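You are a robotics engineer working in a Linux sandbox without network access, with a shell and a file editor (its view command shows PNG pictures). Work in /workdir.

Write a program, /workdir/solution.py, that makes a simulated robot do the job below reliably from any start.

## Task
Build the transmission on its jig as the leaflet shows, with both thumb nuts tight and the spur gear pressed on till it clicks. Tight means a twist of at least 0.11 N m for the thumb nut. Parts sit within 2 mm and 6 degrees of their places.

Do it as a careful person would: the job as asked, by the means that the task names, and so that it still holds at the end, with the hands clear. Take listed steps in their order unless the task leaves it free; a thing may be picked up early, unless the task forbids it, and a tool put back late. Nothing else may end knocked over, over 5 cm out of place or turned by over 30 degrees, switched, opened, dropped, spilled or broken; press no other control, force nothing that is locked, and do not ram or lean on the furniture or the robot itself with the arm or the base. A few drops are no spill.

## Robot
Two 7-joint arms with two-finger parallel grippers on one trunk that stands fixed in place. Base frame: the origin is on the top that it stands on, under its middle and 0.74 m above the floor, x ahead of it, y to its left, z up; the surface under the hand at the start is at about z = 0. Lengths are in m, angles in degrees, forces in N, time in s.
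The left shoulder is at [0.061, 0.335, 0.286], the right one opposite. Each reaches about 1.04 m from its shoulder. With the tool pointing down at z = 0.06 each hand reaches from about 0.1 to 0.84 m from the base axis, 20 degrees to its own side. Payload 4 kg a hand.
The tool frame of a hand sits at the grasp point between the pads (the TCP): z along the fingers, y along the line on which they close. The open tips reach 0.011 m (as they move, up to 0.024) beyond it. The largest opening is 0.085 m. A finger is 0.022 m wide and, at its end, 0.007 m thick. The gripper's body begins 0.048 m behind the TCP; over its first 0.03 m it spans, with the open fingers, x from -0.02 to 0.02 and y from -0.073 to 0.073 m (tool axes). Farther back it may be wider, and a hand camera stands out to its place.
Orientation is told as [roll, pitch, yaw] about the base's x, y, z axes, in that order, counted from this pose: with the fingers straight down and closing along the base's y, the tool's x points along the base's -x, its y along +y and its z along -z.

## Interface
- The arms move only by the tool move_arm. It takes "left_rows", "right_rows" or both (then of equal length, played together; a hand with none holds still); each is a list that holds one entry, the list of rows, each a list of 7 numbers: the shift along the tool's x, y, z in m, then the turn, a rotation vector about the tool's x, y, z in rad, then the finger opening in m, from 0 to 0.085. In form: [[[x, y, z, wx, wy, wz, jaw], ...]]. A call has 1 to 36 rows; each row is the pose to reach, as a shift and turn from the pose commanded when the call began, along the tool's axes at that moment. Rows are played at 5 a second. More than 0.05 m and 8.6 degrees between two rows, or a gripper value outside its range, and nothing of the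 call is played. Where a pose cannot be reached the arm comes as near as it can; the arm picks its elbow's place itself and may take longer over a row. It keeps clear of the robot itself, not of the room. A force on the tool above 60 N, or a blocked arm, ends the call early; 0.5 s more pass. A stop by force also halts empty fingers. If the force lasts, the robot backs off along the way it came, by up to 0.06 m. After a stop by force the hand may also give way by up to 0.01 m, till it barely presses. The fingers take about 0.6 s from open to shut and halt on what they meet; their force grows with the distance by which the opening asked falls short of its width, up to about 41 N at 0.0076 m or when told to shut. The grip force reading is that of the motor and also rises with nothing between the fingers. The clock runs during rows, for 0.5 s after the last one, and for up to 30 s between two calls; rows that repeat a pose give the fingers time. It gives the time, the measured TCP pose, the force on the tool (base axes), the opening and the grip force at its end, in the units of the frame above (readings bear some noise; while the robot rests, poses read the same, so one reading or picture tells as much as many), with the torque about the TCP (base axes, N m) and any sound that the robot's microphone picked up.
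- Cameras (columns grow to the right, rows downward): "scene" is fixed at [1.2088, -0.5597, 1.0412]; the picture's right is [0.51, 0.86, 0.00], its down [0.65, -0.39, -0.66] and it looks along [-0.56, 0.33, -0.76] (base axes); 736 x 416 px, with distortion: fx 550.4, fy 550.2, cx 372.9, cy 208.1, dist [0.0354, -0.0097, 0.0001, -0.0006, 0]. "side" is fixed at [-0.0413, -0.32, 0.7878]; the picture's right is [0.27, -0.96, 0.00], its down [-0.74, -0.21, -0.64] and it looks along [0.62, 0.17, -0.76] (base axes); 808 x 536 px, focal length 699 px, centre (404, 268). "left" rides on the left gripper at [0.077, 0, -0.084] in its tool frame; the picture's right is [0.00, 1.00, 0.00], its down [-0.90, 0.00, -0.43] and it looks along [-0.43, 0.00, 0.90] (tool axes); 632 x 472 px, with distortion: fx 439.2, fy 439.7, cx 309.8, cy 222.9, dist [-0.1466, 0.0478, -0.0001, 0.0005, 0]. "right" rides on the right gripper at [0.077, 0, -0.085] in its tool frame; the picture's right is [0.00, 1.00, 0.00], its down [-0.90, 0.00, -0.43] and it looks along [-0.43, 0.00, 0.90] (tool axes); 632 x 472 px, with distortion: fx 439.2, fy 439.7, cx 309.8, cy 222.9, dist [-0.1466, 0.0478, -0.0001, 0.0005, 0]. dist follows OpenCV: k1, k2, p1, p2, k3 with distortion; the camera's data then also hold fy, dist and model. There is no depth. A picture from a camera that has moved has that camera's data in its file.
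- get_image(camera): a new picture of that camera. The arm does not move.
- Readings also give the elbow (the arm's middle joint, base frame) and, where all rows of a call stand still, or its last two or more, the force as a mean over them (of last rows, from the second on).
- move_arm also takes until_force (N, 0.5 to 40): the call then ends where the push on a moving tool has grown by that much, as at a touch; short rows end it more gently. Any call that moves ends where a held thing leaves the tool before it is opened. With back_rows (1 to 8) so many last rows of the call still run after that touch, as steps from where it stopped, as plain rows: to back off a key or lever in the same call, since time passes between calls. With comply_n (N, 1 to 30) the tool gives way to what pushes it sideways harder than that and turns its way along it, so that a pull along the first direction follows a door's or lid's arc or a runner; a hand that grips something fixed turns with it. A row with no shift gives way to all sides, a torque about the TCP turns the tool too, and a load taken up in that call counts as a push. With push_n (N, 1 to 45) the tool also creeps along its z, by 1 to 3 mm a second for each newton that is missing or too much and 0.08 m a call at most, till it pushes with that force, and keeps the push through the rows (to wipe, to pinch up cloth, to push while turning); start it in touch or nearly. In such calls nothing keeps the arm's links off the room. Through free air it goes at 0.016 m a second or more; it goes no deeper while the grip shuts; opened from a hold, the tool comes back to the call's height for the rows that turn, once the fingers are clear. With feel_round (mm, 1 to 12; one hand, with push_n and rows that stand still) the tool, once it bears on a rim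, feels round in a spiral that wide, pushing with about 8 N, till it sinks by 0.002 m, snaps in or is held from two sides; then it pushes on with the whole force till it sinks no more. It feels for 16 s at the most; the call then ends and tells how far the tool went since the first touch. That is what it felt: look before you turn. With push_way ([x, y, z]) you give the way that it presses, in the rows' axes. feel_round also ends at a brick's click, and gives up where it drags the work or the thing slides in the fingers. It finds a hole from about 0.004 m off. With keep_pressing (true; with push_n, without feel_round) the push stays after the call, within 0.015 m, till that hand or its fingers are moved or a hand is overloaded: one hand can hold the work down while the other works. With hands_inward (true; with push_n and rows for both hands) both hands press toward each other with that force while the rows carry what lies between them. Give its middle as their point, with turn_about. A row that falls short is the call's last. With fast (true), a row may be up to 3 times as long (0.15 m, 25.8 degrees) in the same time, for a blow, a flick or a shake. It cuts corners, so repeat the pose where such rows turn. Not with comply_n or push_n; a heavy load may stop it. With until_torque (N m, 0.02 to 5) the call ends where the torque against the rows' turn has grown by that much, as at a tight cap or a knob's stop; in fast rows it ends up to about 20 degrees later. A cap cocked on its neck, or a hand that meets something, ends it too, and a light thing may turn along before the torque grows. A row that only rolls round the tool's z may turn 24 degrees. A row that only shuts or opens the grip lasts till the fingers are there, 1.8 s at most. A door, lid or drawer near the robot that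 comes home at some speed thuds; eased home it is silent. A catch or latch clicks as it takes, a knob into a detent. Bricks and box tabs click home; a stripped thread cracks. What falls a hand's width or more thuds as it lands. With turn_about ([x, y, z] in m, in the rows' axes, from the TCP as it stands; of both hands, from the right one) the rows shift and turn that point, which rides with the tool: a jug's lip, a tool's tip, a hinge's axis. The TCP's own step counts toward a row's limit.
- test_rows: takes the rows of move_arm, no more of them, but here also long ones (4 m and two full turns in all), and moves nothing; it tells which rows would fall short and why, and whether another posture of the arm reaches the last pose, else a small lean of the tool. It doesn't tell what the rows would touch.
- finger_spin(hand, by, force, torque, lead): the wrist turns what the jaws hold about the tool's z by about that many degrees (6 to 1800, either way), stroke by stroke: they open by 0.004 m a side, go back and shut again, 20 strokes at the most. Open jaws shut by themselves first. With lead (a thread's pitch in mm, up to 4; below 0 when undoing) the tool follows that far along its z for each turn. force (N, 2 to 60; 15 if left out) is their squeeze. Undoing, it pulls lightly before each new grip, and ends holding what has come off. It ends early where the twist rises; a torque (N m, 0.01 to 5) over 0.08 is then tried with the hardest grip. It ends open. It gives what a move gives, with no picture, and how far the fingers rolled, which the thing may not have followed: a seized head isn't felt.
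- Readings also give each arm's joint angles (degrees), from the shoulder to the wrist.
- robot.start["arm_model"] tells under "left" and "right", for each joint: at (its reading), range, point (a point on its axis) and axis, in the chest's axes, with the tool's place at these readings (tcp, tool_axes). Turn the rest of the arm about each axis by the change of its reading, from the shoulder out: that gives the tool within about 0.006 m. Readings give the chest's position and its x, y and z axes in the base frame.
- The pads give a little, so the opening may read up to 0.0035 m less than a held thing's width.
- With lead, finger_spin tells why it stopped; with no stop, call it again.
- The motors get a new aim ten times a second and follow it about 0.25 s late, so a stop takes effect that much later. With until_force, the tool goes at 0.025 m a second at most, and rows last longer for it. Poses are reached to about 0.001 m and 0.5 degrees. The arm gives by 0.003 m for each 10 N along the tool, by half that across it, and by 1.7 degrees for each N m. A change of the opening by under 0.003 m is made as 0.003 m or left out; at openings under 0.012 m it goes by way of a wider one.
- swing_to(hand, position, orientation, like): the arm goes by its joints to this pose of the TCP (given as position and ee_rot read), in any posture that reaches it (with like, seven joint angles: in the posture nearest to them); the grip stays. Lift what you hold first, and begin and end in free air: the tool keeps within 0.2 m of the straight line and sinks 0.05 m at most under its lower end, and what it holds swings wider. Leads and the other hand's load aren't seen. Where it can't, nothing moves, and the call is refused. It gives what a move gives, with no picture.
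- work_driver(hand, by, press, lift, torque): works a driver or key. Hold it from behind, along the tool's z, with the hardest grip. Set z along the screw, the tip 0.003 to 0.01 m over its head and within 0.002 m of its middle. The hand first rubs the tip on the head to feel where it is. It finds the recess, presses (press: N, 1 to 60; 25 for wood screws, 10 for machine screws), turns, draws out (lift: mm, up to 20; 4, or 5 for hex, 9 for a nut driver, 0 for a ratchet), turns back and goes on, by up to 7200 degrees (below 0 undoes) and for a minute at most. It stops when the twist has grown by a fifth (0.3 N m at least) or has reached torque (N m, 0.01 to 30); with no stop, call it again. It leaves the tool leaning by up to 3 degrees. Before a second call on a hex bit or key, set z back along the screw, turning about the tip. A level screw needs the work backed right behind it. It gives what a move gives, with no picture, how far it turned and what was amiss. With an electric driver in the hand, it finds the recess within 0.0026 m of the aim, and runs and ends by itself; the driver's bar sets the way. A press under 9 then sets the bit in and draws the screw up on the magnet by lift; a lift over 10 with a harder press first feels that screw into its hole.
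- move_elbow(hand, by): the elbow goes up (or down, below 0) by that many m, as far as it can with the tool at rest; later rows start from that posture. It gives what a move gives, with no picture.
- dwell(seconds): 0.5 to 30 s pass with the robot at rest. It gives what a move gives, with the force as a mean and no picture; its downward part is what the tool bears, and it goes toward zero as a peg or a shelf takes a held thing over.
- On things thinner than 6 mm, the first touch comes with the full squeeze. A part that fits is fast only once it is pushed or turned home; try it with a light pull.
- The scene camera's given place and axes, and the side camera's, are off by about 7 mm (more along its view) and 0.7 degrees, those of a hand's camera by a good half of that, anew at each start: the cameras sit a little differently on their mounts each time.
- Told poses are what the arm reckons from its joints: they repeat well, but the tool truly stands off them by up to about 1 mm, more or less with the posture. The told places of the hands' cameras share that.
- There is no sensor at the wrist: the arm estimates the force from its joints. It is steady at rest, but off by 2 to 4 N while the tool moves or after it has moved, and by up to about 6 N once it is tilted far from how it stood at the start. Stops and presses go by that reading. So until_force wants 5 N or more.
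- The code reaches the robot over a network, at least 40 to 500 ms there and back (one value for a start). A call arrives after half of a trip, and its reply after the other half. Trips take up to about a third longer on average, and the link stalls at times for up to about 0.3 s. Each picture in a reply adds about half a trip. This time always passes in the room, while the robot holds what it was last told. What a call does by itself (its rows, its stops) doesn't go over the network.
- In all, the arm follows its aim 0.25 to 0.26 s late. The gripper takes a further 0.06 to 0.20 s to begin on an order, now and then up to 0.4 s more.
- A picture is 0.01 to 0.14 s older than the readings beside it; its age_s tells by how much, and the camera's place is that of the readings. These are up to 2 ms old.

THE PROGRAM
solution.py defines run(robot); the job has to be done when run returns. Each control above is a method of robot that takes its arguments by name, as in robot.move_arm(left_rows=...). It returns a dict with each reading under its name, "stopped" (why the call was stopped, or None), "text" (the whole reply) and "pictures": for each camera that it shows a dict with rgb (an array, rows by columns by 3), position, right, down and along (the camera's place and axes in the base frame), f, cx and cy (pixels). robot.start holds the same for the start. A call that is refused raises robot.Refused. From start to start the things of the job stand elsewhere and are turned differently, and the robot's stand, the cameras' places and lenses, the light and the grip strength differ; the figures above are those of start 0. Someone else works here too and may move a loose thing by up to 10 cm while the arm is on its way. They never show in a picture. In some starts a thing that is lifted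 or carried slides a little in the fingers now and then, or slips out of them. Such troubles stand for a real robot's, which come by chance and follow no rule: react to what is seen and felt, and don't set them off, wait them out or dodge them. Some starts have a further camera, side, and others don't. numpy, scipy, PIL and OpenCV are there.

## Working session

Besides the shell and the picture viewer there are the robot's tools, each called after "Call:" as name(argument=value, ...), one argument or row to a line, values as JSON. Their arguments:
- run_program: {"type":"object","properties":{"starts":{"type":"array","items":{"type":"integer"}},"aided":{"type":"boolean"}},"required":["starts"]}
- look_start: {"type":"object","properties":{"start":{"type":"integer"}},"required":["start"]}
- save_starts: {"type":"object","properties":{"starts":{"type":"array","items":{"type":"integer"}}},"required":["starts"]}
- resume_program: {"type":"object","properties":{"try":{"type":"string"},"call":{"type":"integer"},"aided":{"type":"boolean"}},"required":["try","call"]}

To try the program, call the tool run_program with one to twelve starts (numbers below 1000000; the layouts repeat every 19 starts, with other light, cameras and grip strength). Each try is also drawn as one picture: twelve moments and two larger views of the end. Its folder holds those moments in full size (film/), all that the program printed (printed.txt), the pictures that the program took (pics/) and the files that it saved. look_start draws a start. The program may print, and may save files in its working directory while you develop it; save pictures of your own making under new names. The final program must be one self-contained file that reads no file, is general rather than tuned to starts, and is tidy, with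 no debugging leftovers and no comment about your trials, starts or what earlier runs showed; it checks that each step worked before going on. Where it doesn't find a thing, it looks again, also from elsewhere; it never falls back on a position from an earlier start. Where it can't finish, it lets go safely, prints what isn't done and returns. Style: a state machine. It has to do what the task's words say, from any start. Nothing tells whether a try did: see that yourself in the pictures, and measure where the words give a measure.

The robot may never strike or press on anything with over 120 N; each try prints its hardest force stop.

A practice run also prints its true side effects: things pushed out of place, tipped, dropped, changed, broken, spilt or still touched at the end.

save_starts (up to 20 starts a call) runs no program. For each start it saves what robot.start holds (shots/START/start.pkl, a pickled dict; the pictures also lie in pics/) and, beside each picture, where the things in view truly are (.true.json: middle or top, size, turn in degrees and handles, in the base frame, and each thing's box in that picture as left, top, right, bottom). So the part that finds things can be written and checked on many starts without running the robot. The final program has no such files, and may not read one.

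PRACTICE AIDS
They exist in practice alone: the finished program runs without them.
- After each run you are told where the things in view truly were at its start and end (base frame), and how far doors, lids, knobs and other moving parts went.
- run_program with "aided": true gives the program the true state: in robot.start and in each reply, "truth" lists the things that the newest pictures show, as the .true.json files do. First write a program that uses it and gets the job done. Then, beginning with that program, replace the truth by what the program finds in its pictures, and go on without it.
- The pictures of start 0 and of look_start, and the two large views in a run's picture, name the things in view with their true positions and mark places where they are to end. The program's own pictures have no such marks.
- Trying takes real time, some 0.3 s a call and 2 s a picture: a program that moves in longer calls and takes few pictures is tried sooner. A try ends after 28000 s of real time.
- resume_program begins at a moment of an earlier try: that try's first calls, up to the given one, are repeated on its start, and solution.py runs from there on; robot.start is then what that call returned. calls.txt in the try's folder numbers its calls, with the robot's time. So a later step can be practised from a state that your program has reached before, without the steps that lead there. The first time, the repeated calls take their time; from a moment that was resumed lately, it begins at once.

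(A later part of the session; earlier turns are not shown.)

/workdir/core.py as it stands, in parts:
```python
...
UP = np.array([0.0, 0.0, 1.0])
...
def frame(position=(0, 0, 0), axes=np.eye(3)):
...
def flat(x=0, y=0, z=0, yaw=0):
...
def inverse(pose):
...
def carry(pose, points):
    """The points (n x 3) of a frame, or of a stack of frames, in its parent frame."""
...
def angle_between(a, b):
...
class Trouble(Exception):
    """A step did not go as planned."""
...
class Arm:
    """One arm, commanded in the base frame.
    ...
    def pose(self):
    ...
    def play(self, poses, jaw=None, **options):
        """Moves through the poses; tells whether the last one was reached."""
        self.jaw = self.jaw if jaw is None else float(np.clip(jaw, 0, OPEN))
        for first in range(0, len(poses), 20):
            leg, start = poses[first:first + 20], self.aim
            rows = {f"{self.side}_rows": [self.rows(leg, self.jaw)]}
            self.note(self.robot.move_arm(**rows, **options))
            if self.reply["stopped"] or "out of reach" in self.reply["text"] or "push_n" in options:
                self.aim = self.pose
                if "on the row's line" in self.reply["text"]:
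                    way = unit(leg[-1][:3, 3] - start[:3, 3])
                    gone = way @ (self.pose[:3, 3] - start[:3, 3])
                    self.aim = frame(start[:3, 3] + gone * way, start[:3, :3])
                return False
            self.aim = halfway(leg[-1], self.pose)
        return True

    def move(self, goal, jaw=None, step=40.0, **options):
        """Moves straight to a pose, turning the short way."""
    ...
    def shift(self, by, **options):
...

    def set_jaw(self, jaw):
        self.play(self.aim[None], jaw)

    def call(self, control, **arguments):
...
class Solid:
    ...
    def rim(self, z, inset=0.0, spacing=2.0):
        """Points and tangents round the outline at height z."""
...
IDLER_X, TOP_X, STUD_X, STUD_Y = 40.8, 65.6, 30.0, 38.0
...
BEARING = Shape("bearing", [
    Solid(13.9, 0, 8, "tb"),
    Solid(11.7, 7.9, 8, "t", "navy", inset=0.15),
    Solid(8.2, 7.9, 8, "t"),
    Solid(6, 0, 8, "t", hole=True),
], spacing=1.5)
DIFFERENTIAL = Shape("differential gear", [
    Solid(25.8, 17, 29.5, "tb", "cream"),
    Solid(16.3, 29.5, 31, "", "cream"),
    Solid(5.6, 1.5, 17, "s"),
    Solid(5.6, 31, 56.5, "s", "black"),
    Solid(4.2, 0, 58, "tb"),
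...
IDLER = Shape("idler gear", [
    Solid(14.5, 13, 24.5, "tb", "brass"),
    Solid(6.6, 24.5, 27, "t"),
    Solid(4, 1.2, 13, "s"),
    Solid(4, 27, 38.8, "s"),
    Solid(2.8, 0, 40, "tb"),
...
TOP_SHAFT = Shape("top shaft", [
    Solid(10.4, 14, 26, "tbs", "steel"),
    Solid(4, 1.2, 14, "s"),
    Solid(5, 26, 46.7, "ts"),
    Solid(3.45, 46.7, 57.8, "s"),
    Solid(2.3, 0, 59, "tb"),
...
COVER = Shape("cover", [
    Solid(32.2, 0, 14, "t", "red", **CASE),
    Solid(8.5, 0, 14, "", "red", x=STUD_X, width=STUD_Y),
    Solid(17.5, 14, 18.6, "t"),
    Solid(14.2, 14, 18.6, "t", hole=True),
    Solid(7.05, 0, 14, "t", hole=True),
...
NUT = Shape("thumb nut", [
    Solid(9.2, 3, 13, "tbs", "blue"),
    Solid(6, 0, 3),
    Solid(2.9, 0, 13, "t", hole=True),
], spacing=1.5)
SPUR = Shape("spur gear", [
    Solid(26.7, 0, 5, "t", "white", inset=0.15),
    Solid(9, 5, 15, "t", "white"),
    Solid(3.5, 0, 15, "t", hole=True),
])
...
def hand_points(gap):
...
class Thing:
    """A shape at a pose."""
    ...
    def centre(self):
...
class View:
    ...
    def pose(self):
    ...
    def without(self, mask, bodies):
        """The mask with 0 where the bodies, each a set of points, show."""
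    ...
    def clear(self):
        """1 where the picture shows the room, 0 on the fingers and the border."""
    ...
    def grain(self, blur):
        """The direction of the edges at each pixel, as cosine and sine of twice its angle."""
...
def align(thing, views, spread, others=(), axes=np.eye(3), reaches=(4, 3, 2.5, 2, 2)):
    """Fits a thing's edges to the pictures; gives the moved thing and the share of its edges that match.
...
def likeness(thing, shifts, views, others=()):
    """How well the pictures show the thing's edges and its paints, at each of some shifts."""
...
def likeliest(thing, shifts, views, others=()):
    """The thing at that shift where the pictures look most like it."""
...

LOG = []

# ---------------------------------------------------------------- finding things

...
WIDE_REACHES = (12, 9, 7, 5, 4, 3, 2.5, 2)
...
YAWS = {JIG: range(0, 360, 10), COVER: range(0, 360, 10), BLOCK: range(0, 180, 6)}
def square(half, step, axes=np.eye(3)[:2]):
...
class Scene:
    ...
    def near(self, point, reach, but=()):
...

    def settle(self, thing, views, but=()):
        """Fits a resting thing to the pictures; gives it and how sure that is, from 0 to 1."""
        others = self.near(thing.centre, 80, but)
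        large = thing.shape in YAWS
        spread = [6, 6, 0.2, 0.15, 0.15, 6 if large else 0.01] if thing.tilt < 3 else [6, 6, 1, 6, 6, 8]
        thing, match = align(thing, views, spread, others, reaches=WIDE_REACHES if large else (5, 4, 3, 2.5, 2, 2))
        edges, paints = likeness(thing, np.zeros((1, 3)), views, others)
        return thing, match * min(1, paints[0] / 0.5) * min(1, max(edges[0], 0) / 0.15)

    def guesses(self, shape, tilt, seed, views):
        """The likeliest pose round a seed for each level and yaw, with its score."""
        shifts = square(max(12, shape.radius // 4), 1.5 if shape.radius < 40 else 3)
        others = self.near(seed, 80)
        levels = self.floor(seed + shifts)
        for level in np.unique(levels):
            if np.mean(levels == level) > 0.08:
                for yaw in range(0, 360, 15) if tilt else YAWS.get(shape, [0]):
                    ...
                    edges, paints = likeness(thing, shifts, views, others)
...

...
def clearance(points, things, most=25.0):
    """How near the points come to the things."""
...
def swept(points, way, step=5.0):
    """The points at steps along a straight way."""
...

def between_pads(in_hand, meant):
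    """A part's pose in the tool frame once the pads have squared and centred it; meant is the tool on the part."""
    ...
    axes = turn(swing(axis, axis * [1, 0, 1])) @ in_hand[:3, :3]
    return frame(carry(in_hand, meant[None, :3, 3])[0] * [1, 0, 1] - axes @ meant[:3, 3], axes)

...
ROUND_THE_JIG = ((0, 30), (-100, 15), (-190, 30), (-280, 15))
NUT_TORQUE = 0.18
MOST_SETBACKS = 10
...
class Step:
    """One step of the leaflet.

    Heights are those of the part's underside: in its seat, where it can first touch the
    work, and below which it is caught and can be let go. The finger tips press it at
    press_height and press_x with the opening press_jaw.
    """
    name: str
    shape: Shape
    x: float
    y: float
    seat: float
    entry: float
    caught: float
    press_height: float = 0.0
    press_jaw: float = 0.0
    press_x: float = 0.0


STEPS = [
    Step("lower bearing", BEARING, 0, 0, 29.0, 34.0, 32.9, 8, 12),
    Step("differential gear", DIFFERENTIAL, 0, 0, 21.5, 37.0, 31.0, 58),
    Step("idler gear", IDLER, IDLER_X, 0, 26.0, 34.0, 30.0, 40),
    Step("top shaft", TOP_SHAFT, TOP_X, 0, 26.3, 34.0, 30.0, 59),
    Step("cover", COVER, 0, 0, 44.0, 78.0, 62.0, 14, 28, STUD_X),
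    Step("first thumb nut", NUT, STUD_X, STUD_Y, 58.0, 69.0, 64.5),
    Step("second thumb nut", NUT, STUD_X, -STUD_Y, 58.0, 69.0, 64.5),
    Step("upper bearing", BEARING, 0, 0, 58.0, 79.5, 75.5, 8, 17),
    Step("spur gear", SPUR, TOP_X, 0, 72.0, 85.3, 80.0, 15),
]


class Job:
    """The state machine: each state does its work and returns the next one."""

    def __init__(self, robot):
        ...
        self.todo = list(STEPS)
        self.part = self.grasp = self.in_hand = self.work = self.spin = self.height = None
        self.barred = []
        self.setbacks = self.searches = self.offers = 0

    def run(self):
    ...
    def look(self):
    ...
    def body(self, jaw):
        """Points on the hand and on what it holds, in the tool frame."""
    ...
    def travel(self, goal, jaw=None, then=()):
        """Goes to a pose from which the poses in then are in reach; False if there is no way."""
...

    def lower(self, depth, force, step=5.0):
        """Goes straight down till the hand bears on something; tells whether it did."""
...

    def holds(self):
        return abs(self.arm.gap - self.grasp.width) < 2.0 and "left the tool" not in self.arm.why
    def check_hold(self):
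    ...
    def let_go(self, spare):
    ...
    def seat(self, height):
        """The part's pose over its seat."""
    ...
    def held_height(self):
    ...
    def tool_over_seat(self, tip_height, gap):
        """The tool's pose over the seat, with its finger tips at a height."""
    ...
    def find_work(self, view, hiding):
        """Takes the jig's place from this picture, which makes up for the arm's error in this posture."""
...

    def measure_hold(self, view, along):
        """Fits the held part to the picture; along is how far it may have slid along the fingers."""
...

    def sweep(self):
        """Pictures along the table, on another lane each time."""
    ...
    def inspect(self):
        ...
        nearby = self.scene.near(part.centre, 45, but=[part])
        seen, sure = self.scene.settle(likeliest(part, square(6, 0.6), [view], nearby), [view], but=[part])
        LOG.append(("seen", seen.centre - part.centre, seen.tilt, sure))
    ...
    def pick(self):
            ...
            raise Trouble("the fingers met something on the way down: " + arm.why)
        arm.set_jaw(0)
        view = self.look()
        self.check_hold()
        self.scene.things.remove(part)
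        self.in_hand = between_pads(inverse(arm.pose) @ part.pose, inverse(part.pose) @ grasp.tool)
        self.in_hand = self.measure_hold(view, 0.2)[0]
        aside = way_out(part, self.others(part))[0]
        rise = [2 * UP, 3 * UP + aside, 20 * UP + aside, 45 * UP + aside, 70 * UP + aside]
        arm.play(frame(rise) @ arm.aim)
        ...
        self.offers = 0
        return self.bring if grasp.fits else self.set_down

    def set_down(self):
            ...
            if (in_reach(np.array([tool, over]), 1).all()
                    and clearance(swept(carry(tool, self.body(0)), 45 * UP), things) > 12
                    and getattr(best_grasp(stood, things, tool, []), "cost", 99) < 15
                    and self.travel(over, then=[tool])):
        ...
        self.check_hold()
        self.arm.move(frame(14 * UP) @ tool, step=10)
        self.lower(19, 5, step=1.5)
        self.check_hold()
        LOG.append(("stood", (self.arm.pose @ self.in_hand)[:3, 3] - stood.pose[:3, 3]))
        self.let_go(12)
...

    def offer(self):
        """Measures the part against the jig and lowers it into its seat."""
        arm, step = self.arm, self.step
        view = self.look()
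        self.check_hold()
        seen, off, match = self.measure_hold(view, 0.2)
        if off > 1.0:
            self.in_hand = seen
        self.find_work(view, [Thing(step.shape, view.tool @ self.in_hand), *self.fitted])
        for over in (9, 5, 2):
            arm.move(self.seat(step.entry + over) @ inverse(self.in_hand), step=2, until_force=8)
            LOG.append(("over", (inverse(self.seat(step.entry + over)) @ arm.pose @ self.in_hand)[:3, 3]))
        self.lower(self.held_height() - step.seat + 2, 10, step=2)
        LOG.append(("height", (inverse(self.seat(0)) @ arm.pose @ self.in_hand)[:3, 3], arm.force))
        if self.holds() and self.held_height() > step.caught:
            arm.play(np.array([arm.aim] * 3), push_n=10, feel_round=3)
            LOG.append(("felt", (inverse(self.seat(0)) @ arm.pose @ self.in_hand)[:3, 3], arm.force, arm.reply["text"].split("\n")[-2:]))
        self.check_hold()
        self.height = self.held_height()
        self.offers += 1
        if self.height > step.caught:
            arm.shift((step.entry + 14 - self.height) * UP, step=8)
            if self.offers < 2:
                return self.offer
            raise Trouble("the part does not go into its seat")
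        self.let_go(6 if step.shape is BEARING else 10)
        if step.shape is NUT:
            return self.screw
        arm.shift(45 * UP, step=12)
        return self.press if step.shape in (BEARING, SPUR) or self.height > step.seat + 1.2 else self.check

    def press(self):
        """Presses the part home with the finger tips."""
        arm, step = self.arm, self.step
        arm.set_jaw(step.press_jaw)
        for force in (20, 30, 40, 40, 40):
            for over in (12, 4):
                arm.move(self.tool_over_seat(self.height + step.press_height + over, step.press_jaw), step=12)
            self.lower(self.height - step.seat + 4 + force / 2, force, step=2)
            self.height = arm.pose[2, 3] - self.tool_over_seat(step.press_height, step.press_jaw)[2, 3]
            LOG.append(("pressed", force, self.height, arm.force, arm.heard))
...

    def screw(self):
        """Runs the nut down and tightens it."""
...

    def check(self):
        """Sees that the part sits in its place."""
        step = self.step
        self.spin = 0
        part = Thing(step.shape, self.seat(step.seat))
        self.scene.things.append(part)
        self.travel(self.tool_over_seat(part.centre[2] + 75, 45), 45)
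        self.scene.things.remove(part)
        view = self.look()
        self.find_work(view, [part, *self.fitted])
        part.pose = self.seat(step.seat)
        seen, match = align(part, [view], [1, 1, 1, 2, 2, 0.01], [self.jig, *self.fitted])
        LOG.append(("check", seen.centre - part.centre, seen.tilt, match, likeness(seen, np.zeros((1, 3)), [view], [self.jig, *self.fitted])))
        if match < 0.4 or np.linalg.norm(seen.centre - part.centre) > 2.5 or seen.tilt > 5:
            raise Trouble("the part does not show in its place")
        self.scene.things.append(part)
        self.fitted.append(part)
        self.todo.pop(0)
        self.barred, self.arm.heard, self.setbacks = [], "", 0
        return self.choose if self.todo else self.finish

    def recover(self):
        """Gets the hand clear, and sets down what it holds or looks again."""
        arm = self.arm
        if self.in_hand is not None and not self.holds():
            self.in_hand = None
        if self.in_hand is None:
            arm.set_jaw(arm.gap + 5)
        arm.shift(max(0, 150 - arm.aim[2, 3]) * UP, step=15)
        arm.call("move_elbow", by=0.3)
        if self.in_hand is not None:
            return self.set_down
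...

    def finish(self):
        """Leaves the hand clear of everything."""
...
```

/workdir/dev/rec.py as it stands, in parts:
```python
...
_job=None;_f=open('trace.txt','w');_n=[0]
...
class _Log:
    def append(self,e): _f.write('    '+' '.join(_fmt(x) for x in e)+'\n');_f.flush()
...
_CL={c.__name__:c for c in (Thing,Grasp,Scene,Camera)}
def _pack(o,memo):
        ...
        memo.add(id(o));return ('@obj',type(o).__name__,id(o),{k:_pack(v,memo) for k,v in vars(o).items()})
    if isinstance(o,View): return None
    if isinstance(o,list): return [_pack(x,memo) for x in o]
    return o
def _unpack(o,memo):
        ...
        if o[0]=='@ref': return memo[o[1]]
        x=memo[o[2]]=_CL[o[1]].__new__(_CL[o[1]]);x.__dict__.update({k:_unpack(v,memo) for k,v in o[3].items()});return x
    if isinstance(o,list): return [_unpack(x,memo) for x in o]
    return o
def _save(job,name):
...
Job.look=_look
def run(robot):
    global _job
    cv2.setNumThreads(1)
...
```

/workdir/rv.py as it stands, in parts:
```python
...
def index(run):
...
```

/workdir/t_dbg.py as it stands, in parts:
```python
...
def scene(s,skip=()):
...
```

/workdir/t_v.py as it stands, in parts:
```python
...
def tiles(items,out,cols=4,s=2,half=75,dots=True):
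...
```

```bash
cd /workdir && cat > ed.py <<'EOF'
def sub(path, old, new):
    path='/workdir/'+path
    s=open(path).read(); assert s.count(old)==1,(path,old,s.count(old)); open(path,'w').write(s.replace(old,new))
def between(path, first, until, new):
    """replace from the line starting with `first` up to (not including) `until`"""
    path='/workdir/'+path
    s=open(path).read(); assert s.count(first)==1,(first,s.count(first)); a=s.index(first); b=s.index(until,a+1)
    open(path,'w').write(s[:a]+new+s[b:])
EOF
python3 - <<'EOF'
from ed import *
sub('src/b_arm.py','''    def set_jaw(self, jaw):''','''    def bear_down(self, target, limit, step=2.5):
        """Steps down over a target position till the push passes the limit, and keeps that push straight.

        After each step it yields how far the tool is above the target and how far it sank.
        """
        idle, push, off = self.force, np.zeros(3), self.pose[:3, 3] - target
        while push[2] < limit and off[2] > -3:
            aside = np.clip(0.015 * np.clip(push[2], 0, 10) * push - 0.7 * off, -1.5, 1.5)
            goal, before = frame([*aside[:2], -step]) @ self.aim, off[2]
            if not self.play(np.array([goal, goal])):
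                return
            self.aim, push, off = goal, self.force - idle, self.pose[:3, 3] - target
            LOG.append(("down", off, push))
            yield off[2], before - off[2]

    def relax(self):
        """Takes the push off."""
        self.move(frame(self.pose[:3, 3], self.aim[:3, :3]), step=8)

    def set_jaw(self, jaw):''')
sub('src/b_arm.py',''' or "push_n" in options:''',''':''')

sub('src/d_vision.py','''

LOG = []''','''

def sureness(thing, match, views, others, painted=True):
    """How sure it is that the pictures show a fitted thing, from 0 to 1."""
    edges, paints = likeness(thing, np.zeros((1, 3)), views, others)
    return match * np.clip(edges[0] / 0.15, 0, 1) * (min(1, paints[0] / 0.5) if painted else 1)


def slide(thing, before, after):
    """By how many pixels a held thing shows shifted from one picture to the next; inf if it looks unlike."""
    bodies = [carry(thing.pose, np.r_[s.rim(s.z0)[0], s.rim(s.z1)[0]]) for s in thing.shape.solids if not s.hole]
    on = 1 - before.without(np.ones_like(before.clear()), bodies)[..., None]
    then, now = before.grain(1.2) * on, after.grain(1.2)
    scores = cv2.matchTemplate(now, then[16:-16, 16:-16], cv2.TM_CCORR)
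    if scores.max() < 0.25 * np.linalg.norm(then) * np.linalg.norm(now * on):
        return np.inf
    return np.linalg.norm(np.array(np.unravel_index(scores.argmax(), scores.shape)) - 16)


LOG = []''')
between('src/e_scene.py','    def settle(','    def guesses(','''    def settle(self, thing, views, but=(), painted=True):
        """Fits a resting thing to the pictures; gives it and how sure that is."""
        others = self.near(thing.centre, 80, but)
        large = thing.shape in YAWS
        spread = [6, 6, 0.2, 0.15, 0.15, 6 if large else 0.01] if thing.tilt < 3 else [6, 6, 1, 6, 6, 8]
        thing, match = align(thing, views, spread, others, reaches=WIDE_REACHES if large else (5, 4, 3, 2.5, 2, 2))
        return thing, sureness(thing, match, views, others, painted)

''')

g='src/g_job.py'
sub(g,'''NUT_TORQUE = 0.18''','''PROBES = ((0, 0), (1.8, 0), (-1.8, 0), (0, 1.6), (0, -1.6), (3.6, 0), (-3.6, 0))
GEARS = (DIFFERENTIAL, IDLER, TOP_SHAFT)
NUT_TORQUE = 0.18''')
between(g,'    Heights are those','class Job:','''    Heights are those of the part's underside: in its seat, where it can first touch the
    work, and below which it is caught and can be let go. The finger tips press it with
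    press_force at most, at press_height and press_x, with the opening press_jaw.
    """
    name: str
    shape: Shape
    x: float
    y: float
    seat: float
    entry: float
    caught: float
    press_force: float = 0.0
    press_height: float = 0.0
    press_jaw: float = 0.0
    press_x: float = 0.0


STEPS = [
    Step("lower bearing", BEARING, 0, 0, 29.0, 34.0, 33.2, 48, 8, 12),
    Step("differential gear", DIFFERENTIAL, 0, 0, 21.5, 37.0, 31.0, 15, 58),
    Step("idler gear", IDLER, IDLER_X, 0, 26.0, 34.0, 30.5, 12, 40),
    Step("top shaft", TOP_SHAFT, TOP_X, 0, 26.3, 34.0, 30.5, 12, 59),
    Step("cover", COVER, 0, 0, 44.0, 78.0, 62.0, 25, 14, 28, STUD_X),
    Step("first thumb nut", NUT, STUD_X, STUD_Y, 58.0, 69.0, 65.0),
    Step("second thumb nut", NUT, STUD_X, -STUD_Y, 58.0, 69.0, 65.0),
    Step("upper bearing", BEARING, 0, 0, 58.0, 79.5, 77.0, 50, 8, 17),
    Step("spur gear", SPUR, TOP_X, 0, 72.3, 85.3, 80.0, 50, 15),
]


''')
sub(g,'''        self.part = self.grasp = self.in_hand = self.work = self.spin = self.height = None
        self.barred = []
        self.setbacks = self.searches = self.offers = 0''','''        self.part = self.grasp = self.in_hand = self.gripped = self.work = self.height = None
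        self.barred = []
        self.setbacks = self.searches = self.spin = self.pad_middle = 0''')
between(g,'    def lower(','    def holds(','')
between(g,'    def measure_hold(','    def sweep(','''    def measure_hold(self, view, spread):
        """Fits the held part to the picture; tells whether it matches."""
        shape, axes = self.part.shape, view.tool[:3, :3]
        shifts = np.array(list(product(np.arange(-4, 4.1, 0.5), (-0.5, 0, 0.5), [0])))
        if spread[2] > spread[0]:
            shifts = shifts[:, ::-1]
        guess = likeliest(Thing(shape, view.tool @ self.in_hand), shifts @ axes.T, [view])
        seen, match = align(guess, [view], [*spread, 3 if shape is COVER else 0.01], axes=axes,
                            reaches=WIDE_REACHES if shape is COVER else (4, 3, 2.5, 2, 2))
        LOG.append(("hold", (inverse(view.tool) @ seen.pose - self.in_hand)[:3, 3], angle_between(seen.pose[:3, 2], guess.pose[:3, 2]), match))
        if match > 0.7:
            self.in_hand = inverse(view.tool) @ seen.pose
        return match > 0.7

    def still_held(self, view):
        """Whether the part's place in the fingers is still known, after taking up a slide."""
        slid = slide(Thing(self.part.shape, self.gripped.tool @ self.in_hand), self.gripped, view)
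        LOG.append(("slid", slid))
        if self.part.shape in GEARS:
            return slid < 7
        return slid < 1 or self.measure_hold(view, [0.3, 0.3, 2, 0.3, 3 if self.part.shape is COVER else 1])

    def shows_in_seat(self):
        """Looks for the part on its seat's axis, from two sides if need be; gives it or None."""
        step, others = self.step, [self.jig, *self.fitted]
        shifts = np.array(list(product((-0.6, 0, 0.6), (-0.6, 0, 0.6), np.arange(-0.5, step.entry - step.seat, 0.5))))
        for side in (0, 90):
            self.spin = 0
            part = Thing(step.shape, self.seat(step.seat))
            self.spin = side
            self.travel(self.tool_over_seat(max(part.centre[2] + 75, step.entry + step.press_height + 20), 45), 45)
            view = self.look()
            self.find_work(view, [part, *self.fitted])
            self.spin = 0
            part.pose = self.seat(step.seat)
            seen, match = align(likeliest(part, shifts, [view], others), [view], [0.4, 0.4, 1.5, 1, 1, 0.01], others)
            sure = sureness(seen, match, [view], others)
            LOG.append(("check", seen.centre - part.centre, seen.tilt, match, sure))
            if sure > 0.5:
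                return seen
        return None

''')
sub(g,"likeliest(part, square(6, 0.6), [view], nearby), [view], but=[part])","likeliest(part, square(6, 0.6), [view], nearby), [view], [part], False)")
between(g,'        arm.set_jaw(0)\n','        aside = way_out','''        arm.set_jaw(0)
        self.gripped = self.look()
        self.check_hold()
        self.scene.things.remove(part)
        self.in_hand = between_pads(inverse(arm.pose) @ part.pose, inverse(part.pose) @ grasp.tool, self.pad_middle)
        if part.shape not in GEARS and self.measure_hold(self.gripped, [1.5, 1.5, 0.2, 0.2, 0.2]) and part.shape is BEARING:
            self.pad_middle = self.in_hand[1, 3]
''')
sub(g,'''        self.offers = 0
        return self.bring if''','''        return self.bring if''')
sub(g,'''        self.arm.move(frame(14 * UP) @ tool, step=10)
        self.lower(19, 5, step=1.5)
        self.check_hold()
''','''        self.arm.move(frame(5 * UP) @ tool, step=5, until_force=6)
        list(self.arm.bear_down(tool[:3, 3], 2.5, 1.5))
        self.arm.relax()
        self.check_hold()
''')
sub(g,'''                    and clearance(swept(carry(tool, self.body(0)), 45 * UP), things) > 12
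''','''                    and carry(tool, hand_points(self.grasp.width))[:, 2].min() > 1.2
                    and clearance(swept(carry(tool, self.body(0)), 45 * UP), things) > 12
''')
between(g,'    def offer(','    def screw(','''    def offer(self):
        """Measures the part against the jig and lowers it into its seat, feeling round if it lands beside."""
        arm, step = self.arm, self.step
        view = self.look()
        self.check_hold()
        if not self.still_held(view):
            raise Trouble("the part has slid in the fingers")
        self.find_work(view, [Thing(step.shape, view.tool @ self.in_hand), *self.fitted])
        for probe in PROBES:
            tool = self.seat(0) @ flat(*probe) @ inverse(self.in_hand)
            if self.held_height() < step.entry + 4:
                arm.shift((step.entry + 6 - self.held_height()) * UP, step=5)
            for over in (7, 3.5):
                arm.move(frame((step.entry + over) * UP) @ tool, step=3, until_force=8)
            for above, sank in arm.bear_down(tool[:3, 3] + step.seat * UP, 9 if step.shape in (COVER, NUT) else 6):
                if above < 1.2 and sank < 1:
                    break
            self.height = self.held_height()
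            arm.relax()
            self.check_hold()
            LOG.append(("height", self.height))
            if self.height < step.caught:
                break
        else:
            raise Trouble("the part does not go into its seat")
        self.let_go(6 if step.shape is BEARING else 10)
        if step.shape is NUT:
            return self.screw
        arm.shift(35 * UP, step=12)
        return self.press if step.shape in (BEARING, SPUR) or abs(self.height - step.seat) > 1.2 else self.check

    def press(self):
        """Presses the part home with the finger tips."""
        arm, step = self.arm, self.step
        target = self.tool_over_seat(step.seat + step.press_height, step.press_jaw)
        arm.set_jaw(step.press_jaw)
        for over in (14, 7, 4):
            arm.move(frame((self.height - step.seat + over) * UP) @ target, step=8, until_force=8)
        home = False
        for above, sank in arm.bear_down(target[:3, 3], step.press_force):
            home = "snap" in arm.heard if step.shape is SPUR else abs(above) < 1.5 and sank < 0.4
            if home:
                break
        LOG.append(("pressed", (arm.pose - target)[2, 3], arm.force, arm.heard))
        arm.relax()
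        arm.shift(35 * UP, step=12)
        if not home:
            raise Trouble("the part does not go home")
        return self.check

''')
between(g,'    def check(','    def finish(','''    def check(self):
        """Sees that the part sits in its place."""
        step = self.step
        if not self.shows_in_seat():
            raise Trouble("the part does not show in its place")
        self.fitted.append(Thing(step.shape, self.seat(step.seat)))
        self.scene.things.append(self.fitted[-1])
        self.todo.pop(0)
        self.barred, self.arm.heard, self.setbacks = [], "", 0
        return self.choose if self.todo else self.finish

    def recover(self):
        """Gets the hand clear; then sets down what it holds, or finds out where the part is."""
        arm = self.arm
        if self.in_hand is not None and not self.holds():
            self.in_hand = None
        if self.in_hand is None:
            arm.set_jaw(arm.gap + 5)
        arm.shift(max(0, 150 - arm.aim[2, 3]) * UP, step=15)
        arm.call("move_elbow", by=0.3)
        if self.in_hand is not None:
            return self.set_down
        if not self.jig:
            return self.survey
        seen = self.shows_in_seat()
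        if not seen:
            return self.search
        self.height = seen.pose[2, 3] - self.work[2, 3]
        return self.screw if self.step.shape is NUT else self.press

''')
sub('src/f_plan.py','def between_pads(in_hand, meant):','def between_pads(in_hand, meant, middle):')
sub('src/f_plan.py','''[0] * [1, 0, 1] - axes @''','''[0] * [1, 0, 1] + [0, middle, 0] - axes @''')
EOF
python3 - <<'EOF'
s=open('/workdir/tr2.sh').read()
s=s.replace("| awk '/^\\[/","| awk '/ down /{n++; last=$0; next} {if(n){print \" (\"n\")\" last; n=0} print}' | awk '/^\\[/")
open('/workdir/tr2.sh','w').write(s)
EOF
cat tr2.sh; python3 build.py dev/rec.py && python3 -c "import core" && python3 -m pyflakes core.py 2>/dev/null | head
```

```text
#!/bin/bash
# tr2.sh run step-regex : compact trace of some steps, one line per step attempt
grep -v "stock\|^    view\|move_elbow" runs/$1/trace.txt | sed 's/ q\[.*//; s/  */ /g; s/\[ /[/g; s/ \]/]/g; s/ c[0-9]*\]/]/' | cut -c1-${W:-150} | awk '/ down /{n++; last=$0; next} {if(n){print " ("n")" last; n=0} print}' | awk '/^\[/{printf "\n%s",$0; next}{printf " |%s",$0}' | grep -E "$2" | head -${N:-40}
1523 lines
```

```bash
cd /workdir && python3 - <<'EOF'
from ed import *
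g='src/g_job.py'
between(g,'        home = False\n','        LOG.append(("pressed"','''        for above, sank in arm.bear_down(target[:3, 3], step.press_force):
            if "snap" in arm.heard if step.shape is SPUR else above < 0.9 and sank < 0.4:
                break
        home = "snap" in arm.heard if step.shape is SPUR else abs(arm.pose[2, 3] - target[2, 3]) < 1.6
''')
sub('dev/rec.py',"    if isinstance(o,View): return None\n","    if isinstance(o,View): return ('@obj','View',id(o),dict({k:_pack(v,memo) for k,v in vars(o).items()},maps={},rgb=o.rgb.astype(np.uint8))) if _job.in_hand is not None else None\n")
sub('dev/rec.py',"for k,v in o[3].items()});return x","for k,v in o[3].items()})\n        if o[1]=='View': x.rgb=x.rgb.astype(np.float32)\n        return x")
sub('dev/rec.py',"x=memo[o[2]]=_CL[o[1]].__new__(_CL[o[1]])","c=globals()[o[1]];x=memo[o[2]]=c.__new__(c)")
sub('dev/rec.py',"def run(robot):\n    global _job","def run(robot):\n    global _job")
EOF
python3 build.py dev/rec.py && python3 -c "import core"
```

```text
1524 lines
```

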